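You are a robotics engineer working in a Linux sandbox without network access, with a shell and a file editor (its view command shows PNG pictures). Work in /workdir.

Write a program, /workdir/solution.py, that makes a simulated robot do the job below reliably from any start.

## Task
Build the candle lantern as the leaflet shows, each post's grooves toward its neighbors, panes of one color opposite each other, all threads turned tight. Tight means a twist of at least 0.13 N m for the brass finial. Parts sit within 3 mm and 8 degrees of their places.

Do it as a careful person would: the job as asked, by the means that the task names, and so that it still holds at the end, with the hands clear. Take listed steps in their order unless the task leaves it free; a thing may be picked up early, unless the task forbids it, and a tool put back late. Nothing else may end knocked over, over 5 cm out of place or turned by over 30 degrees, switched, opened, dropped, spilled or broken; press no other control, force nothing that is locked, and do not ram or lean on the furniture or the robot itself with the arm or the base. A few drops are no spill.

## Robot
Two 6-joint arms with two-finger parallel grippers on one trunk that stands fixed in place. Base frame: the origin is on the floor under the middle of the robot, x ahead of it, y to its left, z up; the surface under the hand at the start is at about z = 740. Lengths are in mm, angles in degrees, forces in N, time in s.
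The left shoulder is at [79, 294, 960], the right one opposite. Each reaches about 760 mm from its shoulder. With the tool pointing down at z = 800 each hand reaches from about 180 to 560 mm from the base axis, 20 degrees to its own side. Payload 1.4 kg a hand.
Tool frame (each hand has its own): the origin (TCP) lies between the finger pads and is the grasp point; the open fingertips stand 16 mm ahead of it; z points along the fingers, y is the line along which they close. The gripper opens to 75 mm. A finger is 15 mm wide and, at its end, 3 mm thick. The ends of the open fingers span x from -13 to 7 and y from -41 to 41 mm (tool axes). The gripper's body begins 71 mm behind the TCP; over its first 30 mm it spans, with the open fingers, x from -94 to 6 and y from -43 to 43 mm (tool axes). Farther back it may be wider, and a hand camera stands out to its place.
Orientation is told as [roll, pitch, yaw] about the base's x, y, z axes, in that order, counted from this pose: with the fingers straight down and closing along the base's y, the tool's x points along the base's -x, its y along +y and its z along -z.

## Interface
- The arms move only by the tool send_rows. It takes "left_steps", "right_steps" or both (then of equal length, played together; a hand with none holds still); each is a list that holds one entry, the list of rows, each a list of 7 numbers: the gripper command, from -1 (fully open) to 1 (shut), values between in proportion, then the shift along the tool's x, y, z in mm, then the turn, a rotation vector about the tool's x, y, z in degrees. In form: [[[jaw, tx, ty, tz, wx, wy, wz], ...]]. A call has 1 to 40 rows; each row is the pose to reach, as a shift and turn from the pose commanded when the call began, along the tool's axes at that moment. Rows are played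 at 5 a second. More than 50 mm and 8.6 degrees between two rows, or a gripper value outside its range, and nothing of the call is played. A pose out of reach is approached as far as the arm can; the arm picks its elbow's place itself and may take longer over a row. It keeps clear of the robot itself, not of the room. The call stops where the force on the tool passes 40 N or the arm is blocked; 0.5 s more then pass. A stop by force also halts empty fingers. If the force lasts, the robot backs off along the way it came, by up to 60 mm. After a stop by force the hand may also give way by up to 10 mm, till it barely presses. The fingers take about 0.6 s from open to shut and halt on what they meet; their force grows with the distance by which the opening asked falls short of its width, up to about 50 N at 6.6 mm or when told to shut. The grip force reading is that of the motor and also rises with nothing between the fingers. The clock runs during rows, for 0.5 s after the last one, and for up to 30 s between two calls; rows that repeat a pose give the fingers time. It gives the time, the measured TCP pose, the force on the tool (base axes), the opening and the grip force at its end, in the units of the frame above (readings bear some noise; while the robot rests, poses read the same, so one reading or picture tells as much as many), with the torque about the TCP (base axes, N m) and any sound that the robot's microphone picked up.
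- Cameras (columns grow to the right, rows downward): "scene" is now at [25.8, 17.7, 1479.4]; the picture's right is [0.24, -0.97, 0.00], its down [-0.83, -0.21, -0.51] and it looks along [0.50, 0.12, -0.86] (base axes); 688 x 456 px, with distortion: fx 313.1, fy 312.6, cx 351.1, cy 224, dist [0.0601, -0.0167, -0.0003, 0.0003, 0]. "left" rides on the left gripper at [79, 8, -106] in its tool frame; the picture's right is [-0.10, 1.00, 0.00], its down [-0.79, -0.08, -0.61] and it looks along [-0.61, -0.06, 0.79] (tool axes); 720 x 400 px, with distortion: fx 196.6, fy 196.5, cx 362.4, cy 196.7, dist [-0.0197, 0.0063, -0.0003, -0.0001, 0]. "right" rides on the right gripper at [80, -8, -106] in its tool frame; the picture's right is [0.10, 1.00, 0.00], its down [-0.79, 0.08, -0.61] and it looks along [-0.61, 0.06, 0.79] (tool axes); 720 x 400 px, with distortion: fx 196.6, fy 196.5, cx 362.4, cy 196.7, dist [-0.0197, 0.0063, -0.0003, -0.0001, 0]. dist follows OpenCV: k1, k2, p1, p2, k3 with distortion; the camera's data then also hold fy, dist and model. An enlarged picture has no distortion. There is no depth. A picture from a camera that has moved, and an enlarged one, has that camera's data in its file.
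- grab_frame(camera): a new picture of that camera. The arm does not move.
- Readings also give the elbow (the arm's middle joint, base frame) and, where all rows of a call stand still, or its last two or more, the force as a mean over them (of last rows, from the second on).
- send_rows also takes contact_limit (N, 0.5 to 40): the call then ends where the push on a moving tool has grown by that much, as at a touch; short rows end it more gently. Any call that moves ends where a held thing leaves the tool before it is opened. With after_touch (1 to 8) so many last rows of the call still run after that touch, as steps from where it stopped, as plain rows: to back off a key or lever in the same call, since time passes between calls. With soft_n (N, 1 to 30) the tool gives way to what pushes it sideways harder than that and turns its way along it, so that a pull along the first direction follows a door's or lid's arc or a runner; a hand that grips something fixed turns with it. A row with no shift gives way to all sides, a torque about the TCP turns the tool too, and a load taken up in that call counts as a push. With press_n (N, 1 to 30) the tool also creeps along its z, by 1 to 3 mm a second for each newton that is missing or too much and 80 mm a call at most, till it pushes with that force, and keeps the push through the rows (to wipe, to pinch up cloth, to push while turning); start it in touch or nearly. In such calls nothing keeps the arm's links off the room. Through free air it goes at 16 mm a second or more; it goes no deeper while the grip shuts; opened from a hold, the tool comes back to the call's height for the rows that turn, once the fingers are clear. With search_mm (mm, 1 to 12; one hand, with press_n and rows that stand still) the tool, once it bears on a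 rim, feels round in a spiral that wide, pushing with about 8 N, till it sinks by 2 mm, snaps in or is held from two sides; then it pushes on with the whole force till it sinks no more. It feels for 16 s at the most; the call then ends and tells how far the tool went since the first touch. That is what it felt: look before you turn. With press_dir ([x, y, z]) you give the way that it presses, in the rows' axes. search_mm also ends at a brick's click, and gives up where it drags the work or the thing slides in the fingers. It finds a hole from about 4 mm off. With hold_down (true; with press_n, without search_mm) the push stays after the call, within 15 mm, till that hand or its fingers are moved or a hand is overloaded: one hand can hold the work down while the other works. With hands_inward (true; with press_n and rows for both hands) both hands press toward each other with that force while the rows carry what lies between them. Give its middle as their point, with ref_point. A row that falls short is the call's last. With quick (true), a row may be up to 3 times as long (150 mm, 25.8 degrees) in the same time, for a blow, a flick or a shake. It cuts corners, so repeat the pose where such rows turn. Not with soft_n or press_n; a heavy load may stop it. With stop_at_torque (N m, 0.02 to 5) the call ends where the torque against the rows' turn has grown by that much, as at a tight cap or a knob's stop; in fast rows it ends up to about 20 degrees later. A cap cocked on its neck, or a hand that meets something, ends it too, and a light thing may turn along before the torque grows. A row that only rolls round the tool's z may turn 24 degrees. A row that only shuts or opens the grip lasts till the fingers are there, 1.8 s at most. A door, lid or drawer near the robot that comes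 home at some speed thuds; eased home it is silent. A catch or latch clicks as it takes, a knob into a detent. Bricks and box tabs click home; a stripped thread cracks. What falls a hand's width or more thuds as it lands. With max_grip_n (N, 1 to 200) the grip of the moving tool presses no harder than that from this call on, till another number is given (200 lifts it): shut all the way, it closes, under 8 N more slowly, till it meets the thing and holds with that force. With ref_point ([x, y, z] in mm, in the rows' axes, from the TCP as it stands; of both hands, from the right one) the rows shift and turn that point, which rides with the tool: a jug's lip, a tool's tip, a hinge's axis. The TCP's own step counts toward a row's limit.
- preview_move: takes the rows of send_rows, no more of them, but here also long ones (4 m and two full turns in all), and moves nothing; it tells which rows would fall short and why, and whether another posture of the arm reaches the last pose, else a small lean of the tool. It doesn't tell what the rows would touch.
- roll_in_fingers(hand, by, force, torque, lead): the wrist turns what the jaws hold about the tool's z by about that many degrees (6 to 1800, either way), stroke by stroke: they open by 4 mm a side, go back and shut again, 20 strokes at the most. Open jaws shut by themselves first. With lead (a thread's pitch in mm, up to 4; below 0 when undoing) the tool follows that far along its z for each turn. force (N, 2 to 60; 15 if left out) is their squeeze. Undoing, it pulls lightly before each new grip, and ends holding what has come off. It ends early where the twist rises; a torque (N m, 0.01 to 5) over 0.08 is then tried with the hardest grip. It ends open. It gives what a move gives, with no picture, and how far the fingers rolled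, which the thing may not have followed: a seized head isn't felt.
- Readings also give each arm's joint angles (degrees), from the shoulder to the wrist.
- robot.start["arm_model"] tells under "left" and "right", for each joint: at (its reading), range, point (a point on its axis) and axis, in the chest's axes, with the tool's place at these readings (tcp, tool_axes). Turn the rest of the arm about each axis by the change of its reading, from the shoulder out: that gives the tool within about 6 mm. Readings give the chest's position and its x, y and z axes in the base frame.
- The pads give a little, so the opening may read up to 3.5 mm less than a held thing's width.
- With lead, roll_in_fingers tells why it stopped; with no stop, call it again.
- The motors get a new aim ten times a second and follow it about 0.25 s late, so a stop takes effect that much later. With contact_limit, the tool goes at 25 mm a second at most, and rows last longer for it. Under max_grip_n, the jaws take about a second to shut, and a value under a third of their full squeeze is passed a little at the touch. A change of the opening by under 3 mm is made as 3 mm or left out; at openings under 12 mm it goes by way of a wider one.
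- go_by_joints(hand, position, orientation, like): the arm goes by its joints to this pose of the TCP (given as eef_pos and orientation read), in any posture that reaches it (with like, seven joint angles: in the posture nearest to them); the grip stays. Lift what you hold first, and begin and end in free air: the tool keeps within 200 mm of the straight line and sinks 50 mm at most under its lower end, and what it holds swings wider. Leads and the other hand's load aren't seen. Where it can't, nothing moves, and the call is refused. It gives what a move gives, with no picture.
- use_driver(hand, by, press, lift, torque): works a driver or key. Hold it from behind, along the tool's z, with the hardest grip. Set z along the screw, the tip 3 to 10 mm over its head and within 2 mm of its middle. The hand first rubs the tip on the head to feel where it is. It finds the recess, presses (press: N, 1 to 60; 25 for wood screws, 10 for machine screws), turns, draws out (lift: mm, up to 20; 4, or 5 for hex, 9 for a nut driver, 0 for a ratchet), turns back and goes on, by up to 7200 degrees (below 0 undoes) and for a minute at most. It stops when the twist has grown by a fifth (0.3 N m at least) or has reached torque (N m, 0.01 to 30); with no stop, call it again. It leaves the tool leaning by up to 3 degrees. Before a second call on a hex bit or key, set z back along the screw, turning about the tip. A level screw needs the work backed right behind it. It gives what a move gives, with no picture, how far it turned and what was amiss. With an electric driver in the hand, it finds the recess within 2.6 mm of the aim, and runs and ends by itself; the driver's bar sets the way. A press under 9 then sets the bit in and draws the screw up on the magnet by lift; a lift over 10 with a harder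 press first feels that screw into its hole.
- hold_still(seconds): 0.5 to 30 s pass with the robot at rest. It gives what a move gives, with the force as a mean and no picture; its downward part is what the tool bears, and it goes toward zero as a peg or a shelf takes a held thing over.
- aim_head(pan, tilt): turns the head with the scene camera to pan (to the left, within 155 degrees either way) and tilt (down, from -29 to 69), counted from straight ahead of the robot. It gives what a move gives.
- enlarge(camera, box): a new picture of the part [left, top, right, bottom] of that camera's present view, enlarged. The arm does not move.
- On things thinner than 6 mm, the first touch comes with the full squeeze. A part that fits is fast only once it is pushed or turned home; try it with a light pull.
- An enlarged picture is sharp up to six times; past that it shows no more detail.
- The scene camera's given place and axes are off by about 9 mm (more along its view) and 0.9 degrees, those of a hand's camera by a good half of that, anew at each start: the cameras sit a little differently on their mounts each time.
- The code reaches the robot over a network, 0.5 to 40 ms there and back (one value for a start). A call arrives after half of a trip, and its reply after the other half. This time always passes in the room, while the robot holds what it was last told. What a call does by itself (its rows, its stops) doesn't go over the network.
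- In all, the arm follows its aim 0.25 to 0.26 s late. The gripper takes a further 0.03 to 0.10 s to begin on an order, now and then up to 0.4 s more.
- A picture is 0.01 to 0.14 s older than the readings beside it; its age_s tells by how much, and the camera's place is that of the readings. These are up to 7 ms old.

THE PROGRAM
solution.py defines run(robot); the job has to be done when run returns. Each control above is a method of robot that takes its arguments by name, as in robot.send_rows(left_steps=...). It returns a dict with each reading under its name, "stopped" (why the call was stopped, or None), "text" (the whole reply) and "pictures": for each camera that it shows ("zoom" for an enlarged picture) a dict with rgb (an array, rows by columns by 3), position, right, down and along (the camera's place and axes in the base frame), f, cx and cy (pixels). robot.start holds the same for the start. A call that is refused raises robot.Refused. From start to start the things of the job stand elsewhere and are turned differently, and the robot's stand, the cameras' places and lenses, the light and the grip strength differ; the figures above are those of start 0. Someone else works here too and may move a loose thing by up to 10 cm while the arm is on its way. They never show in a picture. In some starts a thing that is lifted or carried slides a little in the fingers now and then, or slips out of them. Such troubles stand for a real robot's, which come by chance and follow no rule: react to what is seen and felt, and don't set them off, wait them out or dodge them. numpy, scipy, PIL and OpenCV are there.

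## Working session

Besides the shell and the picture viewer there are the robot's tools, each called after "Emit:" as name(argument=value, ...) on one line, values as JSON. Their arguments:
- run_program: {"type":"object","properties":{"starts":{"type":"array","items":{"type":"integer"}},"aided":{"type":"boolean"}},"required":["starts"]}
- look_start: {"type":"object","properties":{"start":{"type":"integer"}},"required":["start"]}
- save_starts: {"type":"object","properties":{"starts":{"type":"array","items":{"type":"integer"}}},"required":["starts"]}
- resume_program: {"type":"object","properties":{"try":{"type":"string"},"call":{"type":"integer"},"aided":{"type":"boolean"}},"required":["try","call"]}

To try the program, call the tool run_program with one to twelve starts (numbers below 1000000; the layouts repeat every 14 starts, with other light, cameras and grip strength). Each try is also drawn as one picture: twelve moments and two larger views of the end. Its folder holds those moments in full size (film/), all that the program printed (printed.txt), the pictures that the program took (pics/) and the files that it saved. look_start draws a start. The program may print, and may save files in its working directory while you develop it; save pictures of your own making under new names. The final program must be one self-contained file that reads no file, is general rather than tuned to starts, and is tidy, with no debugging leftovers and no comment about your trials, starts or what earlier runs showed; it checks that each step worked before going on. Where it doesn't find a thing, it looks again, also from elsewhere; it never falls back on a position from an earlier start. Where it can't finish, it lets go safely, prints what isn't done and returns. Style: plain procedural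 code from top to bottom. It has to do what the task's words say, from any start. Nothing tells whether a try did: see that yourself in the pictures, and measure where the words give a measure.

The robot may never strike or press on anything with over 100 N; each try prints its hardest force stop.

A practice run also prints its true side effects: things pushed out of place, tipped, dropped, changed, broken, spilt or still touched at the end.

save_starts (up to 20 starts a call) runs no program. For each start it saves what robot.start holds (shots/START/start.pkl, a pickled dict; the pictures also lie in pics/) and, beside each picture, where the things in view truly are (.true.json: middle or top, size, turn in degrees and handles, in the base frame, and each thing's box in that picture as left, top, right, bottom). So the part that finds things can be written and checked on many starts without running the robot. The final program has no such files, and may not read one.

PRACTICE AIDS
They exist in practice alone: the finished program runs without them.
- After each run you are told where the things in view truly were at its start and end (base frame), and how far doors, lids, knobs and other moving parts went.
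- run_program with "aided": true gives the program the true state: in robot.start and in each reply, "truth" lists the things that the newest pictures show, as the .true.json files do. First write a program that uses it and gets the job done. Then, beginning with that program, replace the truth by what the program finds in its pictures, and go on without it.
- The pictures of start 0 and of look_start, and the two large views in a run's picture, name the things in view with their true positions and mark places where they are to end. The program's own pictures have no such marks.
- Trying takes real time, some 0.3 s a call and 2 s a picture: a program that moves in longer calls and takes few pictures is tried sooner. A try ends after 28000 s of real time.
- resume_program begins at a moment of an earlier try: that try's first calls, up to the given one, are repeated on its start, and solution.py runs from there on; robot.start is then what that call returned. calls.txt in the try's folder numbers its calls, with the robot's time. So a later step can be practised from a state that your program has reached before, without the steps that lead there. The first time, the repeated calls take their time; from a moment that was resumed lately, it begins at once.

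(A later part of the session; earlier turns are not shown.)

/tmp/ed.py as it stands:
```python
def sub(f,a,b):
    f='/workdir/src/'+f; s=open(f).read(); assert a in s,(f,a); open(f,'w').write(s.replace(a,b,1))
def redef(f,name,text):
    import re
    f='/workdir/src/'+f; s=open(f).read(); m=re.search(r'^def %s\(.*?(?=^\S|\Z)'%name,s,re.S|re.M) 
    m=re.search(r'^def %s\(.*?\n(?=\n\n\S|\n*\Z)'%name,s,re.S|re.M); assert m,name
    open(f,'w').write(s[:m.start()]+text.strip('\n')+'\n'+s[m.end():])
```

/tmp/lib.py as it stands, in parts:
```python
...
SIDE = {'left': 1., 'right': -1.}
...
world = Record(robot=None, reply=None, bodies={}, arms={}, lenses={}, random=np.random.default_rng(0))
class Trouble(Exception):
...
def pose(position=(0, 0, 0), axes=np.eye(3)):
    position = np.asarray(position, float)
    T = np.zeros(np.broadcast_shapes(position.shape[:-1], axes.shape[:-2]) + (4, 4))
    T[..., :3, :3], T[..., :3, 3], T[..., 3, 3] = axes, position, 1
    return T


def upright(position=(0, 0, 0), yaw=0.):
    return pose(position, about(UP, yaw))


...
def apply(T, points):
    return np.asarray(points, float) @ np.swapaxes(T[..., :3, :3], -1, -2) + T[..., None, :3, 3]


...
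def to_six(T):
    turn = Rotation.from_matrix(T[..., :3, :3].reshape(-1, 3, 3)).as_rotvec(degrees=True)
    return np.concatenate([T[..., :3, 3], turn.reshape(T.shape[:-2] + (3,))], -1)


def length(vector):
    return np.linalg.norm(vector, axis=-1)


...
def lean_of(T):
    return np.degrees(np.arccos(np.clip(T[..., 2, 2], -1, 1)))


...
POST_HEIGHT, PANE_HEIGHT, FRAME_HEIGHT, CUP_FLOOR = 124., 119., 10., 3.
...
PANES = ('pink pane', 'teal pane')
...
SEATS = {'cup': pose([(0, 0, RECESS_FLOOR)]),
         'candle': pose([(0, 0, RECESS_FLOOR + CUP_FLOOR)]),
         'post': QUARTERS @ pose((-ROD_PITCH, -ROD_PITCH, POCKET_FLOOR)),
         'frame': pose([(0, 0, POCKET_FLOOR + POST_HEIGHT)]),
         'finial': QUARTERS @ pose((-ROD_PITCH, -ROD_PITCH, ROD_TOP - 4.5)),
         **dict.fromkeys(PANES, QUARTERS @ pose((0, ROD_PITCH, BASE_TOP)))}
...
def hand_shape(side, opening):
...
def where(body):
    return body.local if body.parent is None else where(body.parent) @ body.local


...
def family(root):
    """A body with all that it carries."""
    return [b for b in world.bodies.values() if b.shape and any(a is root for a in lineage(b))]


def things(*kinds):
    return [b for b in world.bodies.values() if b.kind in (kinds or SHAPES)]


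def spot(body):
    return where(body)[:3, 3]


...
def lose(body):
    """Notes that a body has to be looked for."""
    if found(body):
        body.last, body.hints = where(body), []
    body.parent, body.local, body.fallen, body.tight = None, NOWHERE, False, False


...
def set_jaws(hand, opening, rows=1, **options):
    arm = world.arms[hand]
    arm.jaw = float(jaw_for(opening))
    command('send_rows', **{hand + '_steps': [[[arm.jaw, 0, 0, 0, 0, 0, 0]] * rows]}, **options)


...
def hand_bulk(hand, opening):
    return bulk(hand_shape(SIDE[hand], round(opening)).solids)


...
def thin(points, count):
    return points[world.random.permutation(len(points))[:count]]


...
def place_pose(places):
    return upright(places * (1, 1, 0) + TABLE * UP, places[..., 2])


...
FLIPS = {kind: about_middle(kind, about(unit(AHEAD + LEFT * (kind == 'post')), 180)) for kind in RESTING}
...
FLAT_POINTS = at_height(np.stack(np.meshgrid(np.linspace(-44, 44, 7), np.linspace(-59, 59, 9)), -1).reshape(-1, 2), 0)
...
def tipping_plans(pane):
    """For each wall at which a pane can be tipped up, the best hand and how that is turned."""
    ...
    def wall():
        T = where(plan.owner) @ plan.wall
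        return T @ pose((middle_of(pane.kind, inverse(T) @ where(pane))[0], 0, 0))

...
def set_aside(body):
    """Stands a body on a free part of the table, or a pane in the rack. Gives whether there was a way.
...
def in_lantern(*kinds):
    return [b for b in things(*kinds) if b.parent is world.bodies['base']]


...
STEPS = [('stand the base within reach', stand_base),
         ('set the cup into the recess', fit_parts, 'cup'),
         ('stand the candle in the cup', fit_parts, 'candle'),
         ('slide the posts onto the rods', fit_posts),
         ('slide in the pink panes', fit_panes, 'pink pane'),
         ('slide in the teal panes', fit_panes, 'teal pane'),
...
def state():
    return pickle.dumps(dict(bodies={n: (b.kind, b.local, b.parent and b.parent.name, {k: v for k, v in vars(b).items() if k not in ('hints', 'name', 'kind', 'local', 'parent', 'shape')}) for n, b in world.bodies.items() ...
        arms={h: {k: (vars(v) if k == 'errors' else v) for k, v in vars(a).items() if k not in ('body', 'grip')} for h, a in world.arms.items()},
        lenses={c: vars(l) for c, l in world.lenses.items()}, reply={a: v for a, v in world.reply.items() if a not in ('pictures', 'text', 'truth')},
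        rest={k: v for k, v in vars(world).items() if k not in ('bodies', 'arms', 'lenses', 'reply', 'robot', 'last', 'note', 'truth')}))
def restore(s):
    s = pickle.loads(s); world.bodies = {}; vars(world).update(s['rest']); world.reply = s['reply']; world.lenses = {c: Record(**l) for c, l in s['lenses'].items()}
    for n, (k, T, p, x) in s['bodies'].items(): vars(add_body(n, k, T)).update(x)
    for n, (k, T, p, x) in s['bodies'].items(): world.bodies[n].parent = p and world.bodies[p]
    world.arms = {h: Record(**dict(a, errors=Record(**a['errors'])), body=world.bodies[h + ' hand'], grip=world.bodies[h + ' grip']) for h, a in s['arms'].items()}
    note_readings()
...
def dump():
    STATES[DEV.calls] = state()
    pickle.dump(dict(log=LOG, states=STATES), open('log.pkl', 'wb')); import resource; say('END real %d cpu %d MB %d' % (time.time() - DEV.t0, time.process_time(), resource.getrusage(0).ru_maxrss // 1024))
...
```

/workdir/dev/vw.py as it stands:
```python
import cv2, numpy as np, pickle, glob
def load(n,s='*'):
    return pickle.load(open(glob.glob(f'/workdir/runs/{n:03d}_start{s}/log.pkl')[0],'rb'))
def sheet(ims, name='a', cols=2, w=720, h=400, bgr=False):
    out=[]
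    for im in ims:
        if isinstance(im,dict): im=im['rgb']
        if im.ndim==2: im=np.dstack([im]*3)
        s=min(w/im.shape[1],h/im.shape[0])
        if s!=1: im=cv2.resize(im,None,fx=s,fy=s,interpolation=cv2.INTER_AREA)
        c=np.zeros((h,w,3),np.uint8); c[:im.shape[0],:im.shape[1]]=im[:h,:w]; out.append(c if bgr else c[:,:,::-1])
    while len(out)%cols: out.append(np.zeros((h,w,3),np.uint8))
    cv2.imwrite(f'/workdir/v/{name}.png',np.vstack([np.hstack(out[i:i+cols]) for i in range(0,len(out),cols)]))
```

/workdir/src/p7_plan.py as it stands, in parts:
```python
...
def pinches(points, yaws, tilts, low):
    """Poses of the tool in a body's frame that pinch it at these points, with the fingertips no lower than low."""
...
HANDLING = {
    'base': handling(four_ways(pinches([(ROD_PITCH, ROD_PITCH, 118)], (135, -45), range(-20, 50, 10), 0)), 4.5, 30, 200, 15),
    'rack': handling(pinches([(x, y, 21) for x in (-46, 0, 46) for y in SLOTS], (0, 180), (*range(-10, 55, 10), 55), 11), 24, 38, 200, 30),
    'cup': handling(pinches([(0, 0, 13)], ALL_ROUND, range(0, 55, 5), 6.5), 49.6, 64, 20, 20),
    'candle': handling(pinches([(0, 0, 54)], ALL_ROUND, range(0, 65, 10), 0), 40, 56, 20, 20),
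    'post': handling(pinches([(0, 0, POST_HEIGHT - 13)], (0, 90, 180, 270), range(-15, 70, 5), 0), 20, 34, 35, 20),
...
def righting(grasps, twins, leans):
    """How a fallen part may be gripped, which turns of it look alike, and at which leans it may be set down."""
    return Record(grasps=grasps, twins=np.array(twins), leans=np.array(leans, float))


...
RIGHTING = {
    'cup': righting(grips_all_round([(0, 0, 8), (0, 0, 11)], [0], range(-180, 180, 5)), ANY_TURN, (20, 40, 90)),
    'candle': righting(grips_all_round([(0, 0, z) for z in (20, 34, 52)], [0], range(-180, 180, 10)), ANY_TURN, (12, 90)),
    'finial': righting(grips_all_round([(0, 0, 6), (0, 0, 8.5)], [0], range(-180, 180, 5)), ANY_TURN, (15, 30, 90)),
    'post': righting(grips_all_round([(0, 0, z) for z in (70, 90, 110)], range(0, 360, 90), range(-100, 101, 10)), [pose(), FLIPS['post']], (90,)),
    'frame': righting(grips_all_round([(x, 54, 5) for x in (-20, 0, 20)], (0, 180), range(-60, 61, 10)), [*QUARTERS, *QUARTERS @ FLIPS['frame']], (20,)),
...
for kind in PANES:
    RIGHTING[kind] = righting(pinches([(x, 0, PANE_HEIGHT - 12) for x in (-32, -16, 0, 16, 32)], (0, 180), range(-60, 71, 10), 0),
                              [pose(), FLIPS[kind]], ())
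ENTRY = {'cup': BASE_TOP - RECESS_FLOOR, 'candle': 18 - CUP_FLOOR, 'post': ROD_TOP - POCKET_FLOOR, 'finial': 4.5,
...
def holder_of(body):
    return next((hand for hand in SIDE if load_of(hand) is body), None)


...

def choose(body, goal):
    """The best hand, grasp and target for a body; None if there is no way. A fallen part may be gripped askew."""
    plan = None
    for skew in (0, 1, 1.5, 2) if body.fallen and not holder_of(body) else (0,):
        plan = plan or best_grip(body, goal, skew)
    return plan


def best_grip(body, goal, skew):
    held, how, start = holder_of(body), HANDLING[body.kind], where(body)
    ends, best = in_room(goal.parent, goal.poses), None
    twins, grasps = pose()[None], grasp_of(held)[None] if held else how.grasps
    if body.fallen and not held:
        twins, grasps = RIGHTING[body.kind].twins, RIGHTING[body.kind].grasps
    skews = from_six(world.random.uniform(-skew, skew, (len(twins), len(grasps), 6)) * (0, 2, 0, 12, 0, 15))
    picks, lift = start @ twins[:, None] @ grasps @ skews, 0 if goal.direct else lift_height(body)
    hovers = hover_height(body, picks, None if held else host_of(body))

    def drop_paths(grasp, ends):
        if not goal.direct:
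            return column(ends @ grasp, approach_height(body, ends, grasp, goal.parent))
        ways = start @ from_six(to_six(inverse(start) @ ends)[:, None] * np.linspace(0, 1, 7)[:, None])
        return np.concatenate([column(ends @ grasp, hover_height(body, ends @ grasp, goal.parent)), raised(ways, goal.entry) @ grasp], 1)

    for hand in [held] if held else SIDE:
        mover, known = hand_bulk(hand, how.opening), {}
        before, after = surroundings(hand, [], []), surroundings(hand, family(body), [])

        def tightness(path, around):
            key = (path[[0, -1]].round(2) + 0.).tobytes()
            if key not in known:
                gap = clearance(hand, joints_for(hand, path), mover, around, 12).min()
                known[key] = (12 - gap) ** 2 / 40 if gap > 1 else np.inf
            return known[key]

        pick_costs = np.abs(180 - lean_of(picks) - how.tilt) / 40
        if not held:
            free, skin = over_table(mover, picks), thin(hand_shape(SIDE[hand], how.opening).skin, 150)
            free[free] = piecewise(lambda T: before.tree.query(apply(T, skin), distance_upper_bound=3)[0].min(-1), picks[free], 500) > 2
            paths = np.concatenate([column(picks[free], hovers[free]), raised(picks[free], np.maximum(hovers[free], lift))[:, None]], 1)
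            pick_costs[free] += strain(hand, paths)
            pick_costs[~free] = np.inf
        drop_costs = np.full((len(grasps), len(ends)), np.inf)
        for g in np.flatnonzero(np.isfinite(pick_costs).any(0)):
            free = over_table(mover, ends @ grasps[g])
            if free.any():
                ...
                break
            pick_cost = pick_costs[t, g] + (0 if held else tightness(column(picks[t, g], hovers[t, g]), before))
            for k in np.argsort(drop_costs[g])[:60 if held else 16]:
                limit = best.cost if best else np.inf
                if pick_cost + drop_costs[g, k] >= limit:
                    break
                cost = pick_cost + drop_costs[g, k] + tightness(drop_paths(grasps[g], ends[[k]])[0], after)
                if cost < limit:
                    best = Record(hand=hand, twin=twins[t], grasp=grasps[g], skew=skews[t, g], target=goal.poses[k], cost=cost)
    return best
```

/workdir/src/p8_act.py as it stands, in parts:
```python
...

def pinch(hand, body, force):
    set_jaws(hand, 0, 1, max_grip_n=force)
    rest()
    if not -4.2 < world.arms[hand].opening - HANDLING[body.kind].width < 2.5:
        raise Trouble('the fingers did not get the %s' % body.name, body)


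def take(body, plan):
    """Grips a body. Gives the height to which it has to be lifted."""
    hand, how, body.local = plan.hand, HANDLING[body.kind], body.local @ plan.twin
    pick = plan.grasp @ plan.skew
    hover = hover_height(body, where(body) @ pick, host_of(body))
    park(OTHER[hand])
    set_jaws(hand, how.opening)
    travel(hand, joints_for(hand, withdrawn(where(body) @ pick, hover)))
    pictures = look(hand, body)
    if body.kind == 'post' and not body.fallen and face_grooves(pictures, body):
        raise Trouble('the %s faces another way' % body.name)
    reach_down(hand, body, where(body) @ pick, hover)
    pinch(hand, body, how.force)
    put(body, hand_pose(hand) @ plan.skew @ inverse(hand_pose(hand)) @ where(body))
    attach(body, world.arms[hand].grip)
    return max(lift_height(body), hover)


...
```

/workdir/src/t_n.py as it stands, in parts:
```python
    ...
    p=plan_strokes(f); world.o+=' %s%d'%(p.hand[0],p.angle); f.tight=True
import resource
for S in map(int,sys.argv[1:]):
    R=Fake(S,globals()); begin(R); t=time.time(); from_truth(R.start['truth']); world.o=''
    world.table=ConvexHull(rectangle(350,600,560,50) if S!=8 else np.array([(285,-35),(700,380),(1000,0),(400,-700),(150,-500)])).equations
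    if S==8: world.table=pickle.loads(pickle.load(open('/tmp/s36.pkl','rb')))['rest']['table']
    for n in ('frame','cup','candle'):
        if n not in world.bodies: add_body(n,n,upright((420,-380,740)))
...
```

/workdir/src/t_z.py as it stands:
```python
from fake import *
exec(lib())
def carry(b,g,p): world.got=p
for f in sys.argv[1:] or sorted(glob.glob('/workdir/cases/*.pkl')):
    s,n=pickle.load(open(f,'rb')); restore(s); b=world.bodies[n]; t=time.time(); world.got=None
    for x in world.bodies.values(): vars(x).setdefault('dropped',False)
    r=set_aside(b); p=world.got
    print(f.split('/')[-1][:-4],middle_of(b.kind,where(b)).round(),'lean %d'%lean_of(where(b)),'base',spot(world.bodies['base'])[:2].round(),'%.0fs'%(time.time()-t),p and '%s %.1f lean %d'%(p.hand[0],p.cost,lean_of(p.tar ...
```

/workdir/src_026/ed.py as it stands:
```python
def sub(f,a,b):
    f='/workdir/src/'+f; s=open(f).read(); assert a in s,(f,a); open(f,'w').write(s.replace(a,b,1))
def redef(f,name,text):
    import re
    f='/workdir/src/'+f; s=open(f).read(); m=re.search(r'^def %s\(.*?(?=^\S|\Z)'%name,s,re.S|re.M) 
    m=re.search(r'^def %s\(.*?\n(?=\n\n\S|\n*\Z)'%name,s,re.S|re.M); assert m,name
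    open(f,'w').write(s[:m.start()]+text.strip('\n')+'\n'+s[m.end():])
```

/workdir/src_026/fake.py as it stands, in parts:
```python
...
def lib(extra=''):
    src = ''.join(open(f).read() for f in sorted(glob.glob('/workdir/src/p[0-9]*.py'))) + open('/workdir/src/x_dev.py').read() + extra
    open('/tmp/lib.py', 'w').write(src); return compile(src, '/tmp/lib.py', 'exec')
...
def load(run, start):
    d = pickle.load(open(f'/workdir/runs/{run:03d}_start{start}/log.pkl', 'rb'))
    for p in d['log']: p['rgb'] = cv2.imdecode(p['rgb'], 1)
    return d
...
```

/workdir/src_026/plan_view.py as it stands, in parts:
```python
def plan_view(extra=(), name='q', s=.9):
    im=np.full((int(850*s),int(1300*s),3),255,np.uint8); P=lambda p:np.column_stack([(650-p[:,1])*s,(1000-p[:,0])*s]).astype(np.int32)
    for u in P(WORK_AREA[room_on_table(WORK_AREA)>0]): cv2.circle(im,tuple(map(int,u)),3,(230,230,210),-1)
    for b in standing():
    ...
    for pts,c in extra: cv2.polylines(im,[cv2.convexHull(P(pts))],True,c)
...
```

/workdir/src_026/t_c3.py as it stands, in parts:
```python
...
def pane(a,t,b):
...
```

```bash
cd /workdir/src
cat plan_view.py; python3 - <<'E'
s=open('t_n.py').read()
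s=s.replace("import resource\n","""import resource
_fp=fit_panes
def fit_panes(kind):
    n=len(in_lantern(*PANES)); pickle.dump(state(),open('/workdir/cases/L%d_%d.st'%(S,n),'wb')); return _fp(kind)
STEPS[4]=('',fit_panes,'pink pane'); STEPS[5]=('',fit_panes,'teal pane')
""")
open('t_n.py','w').write(s)
E
ls /tmp/s36.pkl; export OMP_NUM_THREADS=1; (python3 t_n.py 0 1 2 3 4 5 6 > /tmp/a.txt 2>&1 & python3 t_n.py 7 8 9 10 11 12 13 > /tmp/b.txt 2>&1; wait); cat /tmp/a.txt /tmp/b.txt | sed 's/([^)]*)//g' | cut -c1-260
```

```text
def plan_view(extra=(), name='q', s=.9):
    im=np.full((int(850*s),int(1300*s),3),255,np.uint8); P=lambda p:np.column_stack([(650-p[:,1])*s,(1000-p[:,0])*s]).astype(np.int32)
    for u in P(WORK_AREA[room_on_table(WORK_AREA)>0]): cv2.circle(im,tuple(map(int,u)),3,(230,230,210),-1)
    for b in standing():
        for so in b.shape.solids: cv2.polylines(im,[cv2.convexHull(P(apply(where(b),so)))],True,(0,0,0))
    for pts,c in extra: cv2.polylines(im,[cv2.convexHull(P(pts))],True,c)
    cv2.imwrite(f'/workdir/v/{name}.png',im)
/tmp/s36.pkl
L0 [330.   0.] 32s sim 628 162MB  fr:r10/4^ ba:l20/0^ cu:l25/3 ca:l30/1 po:r30/1 po:l35/1 po:l45/1 po:r35/4 po:r20/1* pi:l25/0 pi:l35/1 te:l30/1 te:l40/1 fr:r10/1 fi:r15/2 fi:r15/2 fi:l30/2 fi:r40/2 r210 r210 l210 l210
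L1 [310.   0.] 31s sim 630 189MB  fr:r10/4^ ba:l20/0^ cu:l25/2 ca:l30/1 po:r25/1 po:r30/1 po:l35/1 po:l40/4 po:r20/1* pi:l25/0 pi:l30/2 te:l30/2 ra:l40/2* te:l45/1 ra:l40/1* fr:r10/1 fi:r15/2 fi:r15/2 fi:l15/2 l210 r210 r210
L2 [300. -30.] 33s sim 636 189MB  fi:l15/3^ ba:l20/0^ cu:r25/2 ca:l40/5 po:r25/1 po:l30/1 po:l55/2 po:r35/4 po:r20/1* pi:l25/0 pi:l30/1 te:l30/1 te:l40/2 fr:r10/1 fi:r15/2 fi:r15/2 fi:r15/2 fi:r35/2 l210 r210 r210 l210
L3 [330.  10.] 34s sim 676 189MB  fr:r10/4^ fi:l15/4^ ba:l20/0^ cu:l25/2 ca:r30/1 po:r25/1 po:l35/1 po:r55/2 po:r35/4 po:r20/1* pi:l25/0 pi:l35/3 ra:l50/3* te:l25/1 te:l40/1 ra:l40/1* fr:r10/1 fi:l15/2 fi:r15/2 fi:r35/2 fi:r40/3 l210 r210 l210 r210
L4 [300.   0.] 28s sim 650 189MB  fr:r10/4^ ba:l20/0^ cu:l25/3 ca:l30/1 po:r25/1 po:r25/1 po:l35/1 po:r30/4 po:l20/1* pi:l25/0 pi:l35/1 te:l35/1 ra:l40/2* te:l50/1 fr:r10/1 fi:l15/2 fi:r15/2 fi:l25/2 fi:r15/2 l210 r210 r210 l210
L5 [300. -30.] 36s sim 632 189MB  fr:r10/4^ ba:l20/0^ cu:l25/3 ca:l30/1 po:r25/1 po:r25/1 po:r35/1 po:l40/4 po:r20/1* pi:l25/0 pi:l30/1 te:l30/1 te:l40/1 fr:r10/1 fi:r20/2 fi:l15/2 fi:l35/2 fi:r45/3 r210 l210 l210 r210
L6 [330.   0.] 28s sim 627 189MB  fr:r10/4^ ba:l10/0^ cu:l25/2 ca:l30/1 po:r25/1 po:l35/1 po:r40/1 po:r35/4 po:r20/1* pi:l25/0 pi:l35/1 te:l30/1 te:l35/2 fr:r10/1 fi:l20/2 fi:r15/2 fi:r15/2 fi:r35/2 r210 l210 r210 l210
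L7 [330. -40.] 25s sim 589 161MB  fr:r10/5^ ba:l20/0^ cu:l25/2 ca:l30/1 po:r30/1 po:r35/1 po:r45/1 po:r40/4 po:r20/1* pi:l25/0 pi:l35/1 te:l30/1 te:l40/1 fr:r10/1 fi:r15/2 fi:r15/2 fi:l40/2 r210 l210 r210
L8 [390. -20.] 33s sim 649 172MB  fi:l15/3^ ba:l20/0^ cu:l25/2 ca:l30/1 po:r30/1 po:r35/1 po:r40/1 po:r30/4 po:r20/1* pi:l60/4 ra:l55/5* pi:l40/1 te:l40/1 te:l55/2 ra:l50/3* fr:r30/2 fi:l20/2 fi:r15/2 fi:r15/2 fi:r25/2 r210 l210 r150 l135
L9 [330.   0.] 27s sim 650 192MB  fr:r10/4^ ba:l20/0^ cu:l25/3 ca:l30/1 po:r50/1 po:l50/1 po:r55/2 po:l60/5 po:r20/1* pi:l25/0 pi:l35/1 te:l30/1 ra:l40/2* te:l50/1 fr:r10/1 fi:r15/2 fi:r15/2 fi:r15/2 fi:r25/2 r210 r210 l210 l210
L10 [330.   0.] 25s sim 654 215MB  fr:r10/4^ ba:l20/0^ cu:l30/3 ca:l30/1 po:l50/1 po:r50/1 po:r55/2 po:l55/5 po:r20/1* pi:l25/0 pi:l35/1 te:l25/1 ra:l40/2* te:l40/1 fr:r10/1 fi:r15/2 fi:r15/2 fi:r25/2 fi:l35/2 l210 r210 l210 r210
L11 [330. -20.] 35s sim 646 215MB  fr:r10/5^ fi:r15/3^ ba:l20/0^ cu:l25/2 ca:l30/1 po:r30/1 po:r35/1 po:r40/1 po:r35/4 po:r20/1* pi:l25/0 pi:l35/1 te:l30/1 te:l40/1 fr:r10/1 fi:r15/2 fi:r15/2 fi:r15/2 fi:r25/2 r210 r210 l210 l195
L12 [300. -30.] 31s sim 639 215MB  fi:r15/4^ ba:l20/0^ cu:l25/3 ca:l30/1 po:r25/1 po:r25/1 po:l35/1 po:r25/4 po:r20/1* pi:l25/0 pi:l30/1 te:l30/1 te:l40/1 fr:l10/1 fi:r15/2 fi:r15/2 fi:l15/2 fi:r50/5 l210 r210 r210 l210
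L13 [330.   0.] 36s sim 678 215MB  cu:r20/1^ fi:l15/3^ ba:r20/0^ cu:l25/2 ca:l30/2 po:r25/1 po:r40/1 po:r35/4 po:r20/1* po:r40/4 po:l20/1* pi:l25/0 pi:l35/1 te:l25/1 te:l35/2 fr:r10/1 fi:r15/2 fi:r15/2 fi:l15/2 fi:r25/2 r210 r210 l210 l210
```

```bash
cd /workdir/src; cat > t_x.py <<'E'
from fake import *
exec(lib()); exec(open('plan_view.py').read())
ims=[]
for L in range(14):
    restore(pickle.load(open('/workdir/cases/L%d_0.st'%L,'rb'))); pane=world.bodies['pane 0']; lose(pane)
    plans=[p for p in tipping_plans(pane) if p.owner.kind=='base']
    print(L,[(p.hand[0],*(p.place-np.append(spot(p.owner)[:2],0)).round()[:2].astype(int).tolist(),round(float(p.cost),1)) for p in plans])
    plan_view([(apply(place_pose(p.place),FLAT_POINTS),(0,0,255)) for p in plans],'q',.36); ims.append(cv2.putText(cv2.imread('/workdir/v/q.png')[70:],str(L),(5,20),0,.6,(255,0,0)))
ims+=[ims[0]*0]
cv2.imwrite('/workdir/v/q.png',np.vstack([np.hstack(ims[i:i+3]) for i in range(0,15,3)]))
E
python3 t_x.py
```

```text
Traceback (most recent call last):
  File "/workdir/src/t_x.py", line 5, in <module>
    restore(pickle.load(open('/workdir/cases/L%d_0.st'%L,'rb'))); pane=world.bodies['pane 0']; lose(pane)
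                                                                       ~~~~~~~~~~~~^^^^^^^^^^
KeyError: 'pane 0'
```

View /workdir/v/q.png

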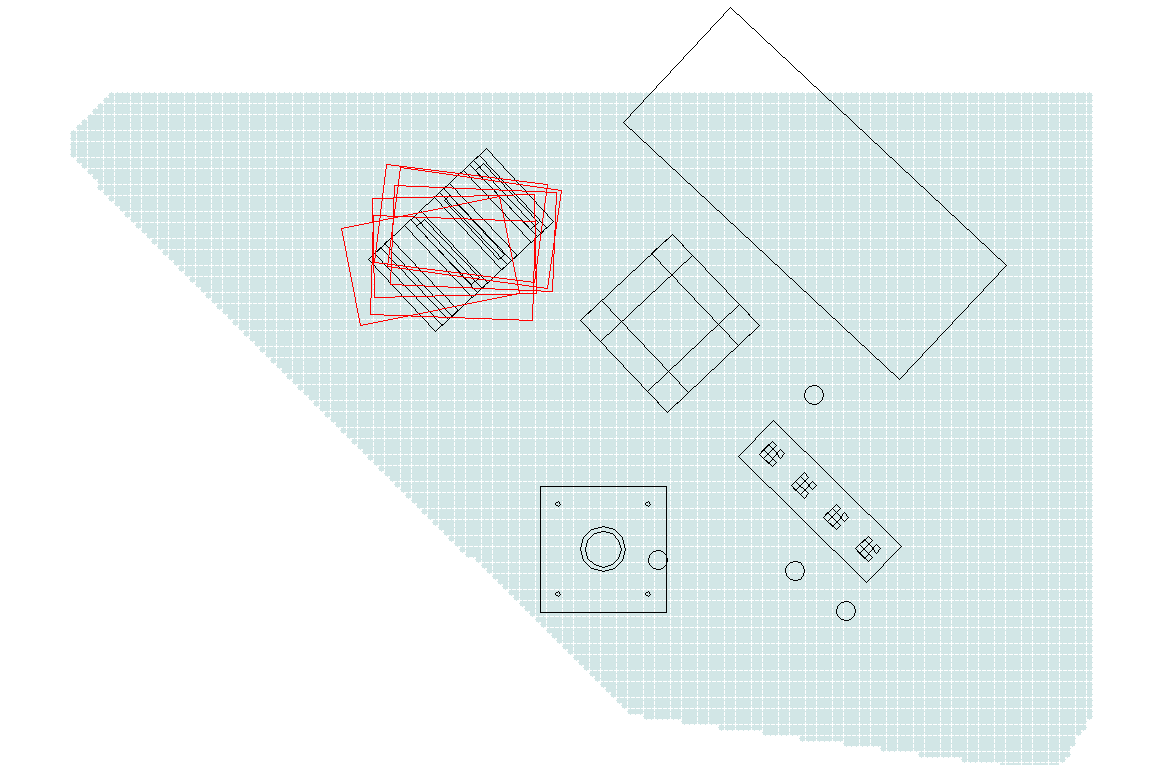

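```bash
cd /workdir/src; sed -i "s/pane=world.bodies\['pane 0'\]/pane=things(*PANES)[0]/" t_x.py; python3 t_x.py
```

```text
0 [('l', -30, 136, 0.3), ('r', 30, -136, 0.3), ('l', 0, 136, 0.3), ('r', 0, -136, 0.3), ('l', 30, 136, 0.3), ('r', -30, -136, 0.3)]
1 [('r', 30, -136, 0.3), ('l', -30, 136, 0.3), ('l', 0, 136, 0.3), ('l', 30, 136, 0.3), ('r', 0, -136, 0.3), ('r', -30, -136, 0.3)]
2 [('l', -30, 136, 0.5), ('l', 0, 136, 0.3), ('l', 30, 136, 0.3), ('r', 30, -136, 0.3), ('r', 0, -136, 0.3), ('r', -30, -136, 0.3)]
3 [('l', -30, 136, 0.3), ('r', 30, -136, 0.3), ('l', 0, 136, 0.3), ('r', 0, -136, 0.3), ('l', 30, 136, 0.3), ('r', -30, -136, 0.3)]
4 [('l', -30, 136, 0.6), ('r', 30, -136, 0.3), ('l', 0, 136, 0.3), ('l', 30, 136, 0.3), ('r', 0, -136, 0.3), ('r', -30, -136, 0.3)]
5 [('r', 136, 30, 2.0), ('l', -30, 136, 0.5), ('r', 136, 0, 1.5), ('l', 0, 136, 0.3), ('l', 30, 136, 0.3), ('r', 30, -136, 0.3), ('r', 0, -136, 0.3), ('r', -30, -136, 0.3)]
6 [('l', -30, 136, 0.3), ('r', 30, -136, 0.3), ('l', 0, 136, 0.3), ('r', 0, -136, 0.3), ('l', 30, 136, 0.3), ('r', -30, -136, 0.3)]
7 [('l', -30, 136, 0.3), ('l', 0, 136, 0.3), ('l', 30, 136, 0.3), ('r', 30, -136, 0.3), ('r', 0, -136, 0.3), ('r', -30, -136, 0.3)]
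8 [('r', 0, -136, 0.3)]
9 [('r', 136, 30, 2.0), ('l', -30, 136, 0.3), ('r', 30, -136, 0.3), ('r', 136, 0, 2.0), ('l', 0, 136, 0.3), ('r', 0, -136, 0.3), ('l', 136, -30, 2.0), ('l', 30, 136, 0.3), ('r', -30, -136, 0.3)]
10 [('r', 30, -136, 0.3), ('r', 136, 30, 2.0), ('l', -30, 136, 0.3), ('r', 0, -136, 0.3), ('r', 136, 0, 2.0), ('l', 0, 136, 0.3), ('l', 136, -30, 2.0), ('l', 30, 136, 0.3), ('r', -30, -136, 0.3)]
11 [('l', -30, 136, 0.3), ('r', 136, 30, 2.0), ('l', 0, 136, 1.1), ('l', 136, 0, 2.0), ('r', 30, 136, 2.1), ('l', 136, -30, 2.1), ('r', 30, -136, 0.3), ('r', 0, -136, 0.3), ('r', -30, -136, 0.3)]
12 [('l', -30, 136, 0.5), ('r', 30, -136, 0.3), ('r', 0, -136, 0.3), ('r', -30, -136, 0.3)]
13 [('l', -30, 136, 0.3), ('r', 30, -136, 0.3), ('r', 136, 30, 2.0), ('l', 0, 136, 1.2), ('r', 136, 0, 2.0), ('l', 30, 136, 2.2), ('l', 136, -30, 2.0), ('r', -30, -136, 0.6)]
```

View /workdir/v/q.png

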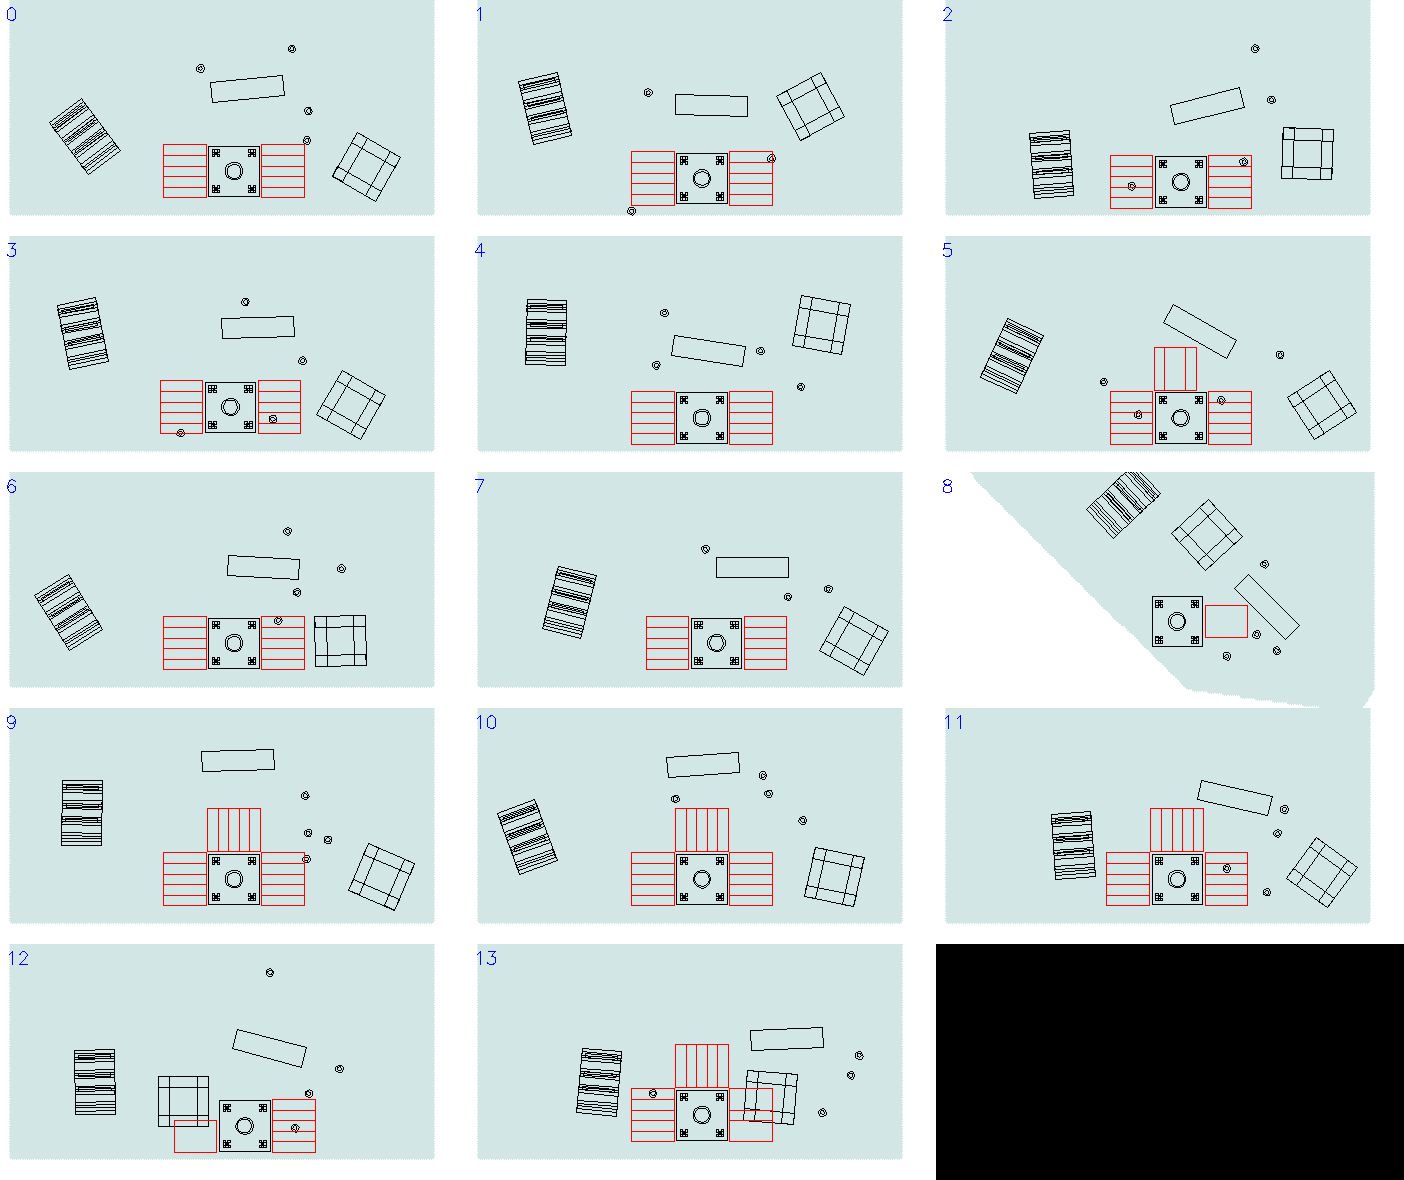

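```bash
cd /workdir/src; cat > t_x.py <<'E'
from fake import *
exec(lib())
def carry(b,g,p): world.got=p
for L in (0,2,5,11):
  for n in (0,2,3):
    o=[]
    for side in (1,-1):
      for x in (-30,0,30):
        restore(pickle.load(open('/workdir/cases/L%d_%d.st'%(L,n),'rb'))); pane=family(world.bodies['rack'])[1]; lose(pane); base=world.bodies['base']
        for b in things('finial','frame'):
            if b.parent is None: lose(b)
        if n==2:
            for b in in_lantern(*PANES): b.local=SEATS[b.kind][[k for k in range(4) if abs((where(base)@SEATS[b.kind][k])[1,3]-spot(base)[1])>40][b is in_lantern(*PANES)[0]]]
        pane.local=upright(spot(base)+(x,73*side,0)); pane.fallen=True; world.got=None; set_aside(pane); p=world.got
        o.append(p and '%s%.1f/%d'%(p.hand[0],p.cost,length(to_six(p.skew)[3:])))
    print(L,n,o,flush=True)
E
OMP_NUM_THREADS=1 python3 t_x.py
```

```text
0 0 ['l0.6/0', 'l0.7/0', 'l1.0/0', 'l0.6/0', 'l0.7/0', 'l1.0/0']
0 2 ['l3.2/19', None, None, 'l2.9/13', 'l4.9/25', None]
0 3 ['l2.3/12', 'l2.1/18', None, 'l0.4/0', 'l0.3/0', 'l0.3/0']
2 0 ['l1.7/0', 'l2.1/0', 'l2.9/0', 'l1.7/0', 'l2.3/0', 'l2.9/0']
2 2 ['l4.4/32', None, 'l4.7/32', None, None, None]
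2 3 ['l3.3/15', 'l3.3/15', 'l3.6/10', 'l0.3/0', 'l0.3/0', 'l0.3/0']
5 0 ['l0.5/0', 'l0.3/0', 'l0.3/0', 'l0.5/0', 'l0.3/0', 'l0.3/0']
5 2 [None, 'l2.3/18', 'l2.6/18', None, 'l4.3/12', None]
5 3 ['l2.6/21', 'l2.4/19', 'l2.6/14', 'l0.4/0', 'l0.3/0', 'l0.3/0']
11 0 ['l1.1/0', 'l1.4/0', 'l1.8/0', 'l1.1/0', 'l1.4/0', 'l1.8/0']
11 2 ['l3.4/21', 'l4.2/24', 'l4.2/24', None, None, None]
11 3 [None, 'l2.2/12', 'l2.1/17', 'l0.4/0', 'l0.3/0', 'l0.3/0']
```

```bash
cd /workdir/src; python3 - <<'E'
from ed import *
f='p7_plan.py'
sub(f,'''    RIGHTING[kind] = righting(pinches([(x, 0, PANE_HEIGHT - 12) for x in (-32, -16, 0, 16, 32)], (0, 180), range(-60, 71, 10), 0),
                              [pose(), FLIPS[kind]], ())''','''    RIGHTING[kind] = righting(pinches([(x, 0, PANE_HEIGHT - z) for z in (12, 4) for x in range(-32, 33, 16)], (0, 180), range(-60, 71, 10), 0),
                              [pose(), FLIPS[kind]], ())''')
redef(f,'choose','''
def choose(body, goal):
    """The best hand, grasp and target for a body; None if there is no way.

    A fallen part that is hard to get at may be taken with the fingers barely open, or askew.
    """
    how = HANDLING[body.kind]
    plan = best_grip(body, goal, how.opening, 0)
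    if body.fallen and not holder_of(body):
        plan = plan or best_grip(body, goal, how.width + 9, 0)
        for skew in (1, 1.5, 2):
            plan = plan or best_grip(body, goal, how.opening, skew)
    return plan
''')
sub(f,'def best_grip(body, goal, skew):','def best_grip(body, goal, opening, skew):')
sub(f,'mover, known = hand_bulk(hand, how.opening), {}','mover, known = hand_bulk(hand, opening), {}')
sub(f,'thin(hand_shape(SIDE[hand], how.opening).skin, 150)','thin(hand_shape(SIDE[hand], round(opening)).skin, 150)')
sub(f,'skew=skews[t, g], target=goal.poses[k], cost=cost)','skew=skews[t, g], opening=opening,\n                                  target=goal.poses[k], cost=cost)')
sub(f,'''        pick_costs = np.abs(180 - lean_of(picks) - how.tilt) / 40
''','''        pick_costs = np.abs(180 - lean_of(picks) - how.tilt) / 40 + (body.kind in PANES) * np.maximum(grasps[:, 2, 3] - 110, 0) / 8
''')
sub('p8_act.py','    set_jaws(hand, how.opening)\n','    set_jaws(hand, plan.opening)\n')
sub('p8_act.py','hand, how, body.local = plan.hand, HANDLING[body.kind], body.local @ plan.twin','hand, body.local = plan.hand, body.local @ plan.twin')
sub('p8_act.py','pinch(hand, body, how.force)','pinch(hand, body)')
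sub('p8_act.py','''def pinch(hand, body, force):
    set_jaws(hand, 0, 1, max_grip_n=force)''','''def pinch(hand, body, force=None):
    set_jaws(hand, 0, 1, max_grip_n=force or HANDLING[body.kind].force)''')
E
grep -n "pinch(" p*.py; OMP_NUM_THREADS=1 python3 t_x.py
```

```text
p8_act.py:92:def pinch(hand, body, force=None):
p8_act.py:111:    pinch(hand, body)
p8z_turn.py:74:        pinch(hand, finial, force)
0 0 ['l0.6/0', 'l0.7/0', 'l1.0/0', 'l0.6/0', 'l0.7/0', 'l1.0/0']
0 2 ['l5.1/0', 'l5.1/0', 'l5.4/0', 'l4.6/0', 'l5.4/0', 'l5.6/0']
0 3 ['l3.8/0', 'l3.8/0', 'l4.0/0', 'l0.4/0', 'l0.3/0', 'l0.3/0']
2 0 ['l1.7/0', 'l2.1/0', 'l2.9/0', 'l1.7/0', 'l2.3/0', 'l2.9/0']
2 2 ['l5.4/0', 'l5.6/0', 'l6.1/0', 'l5.7/0', 'l6.4/0', 'l6.8/0']
2 3 ['l3.3/0', 'l3.2/0', 'l3.3/0', 'l0.3/0', 'l0.3/0', 'l0.3/0']
5 0 ['l0.5/0', 'l0.3/0', 'l0.3/0', 'l0.5/0', 'l0.3/0', 'l0.3/0']
5 2 ['l6.0/0', 'l5.5/0', 'l5.3/0', 'l4.3/0', 'l5.9/0', 'l5.9/0']
5 3 ['l3.5/0', 'l3.2/0', 'l3.3/0', 'l0.4/0', 'l0.3/0', 'l0.3/0']
11 0 ['l1.1/0', 'l1.4/0', 'l1.8/0', 'l1.1/0', 'l1.4/0', 'l1.8/0']
11 2 ['l5.3/0', 'l5.4/0', 'l5.8/0', 'l5.1/0', 'l6.3/0', 'l6.7/0']
11 3 ['l3.8/0', 'l3.8/0', 'l4.0/0', 'l0.4/0', 'l0.3/0', 'l0.3/0']
```

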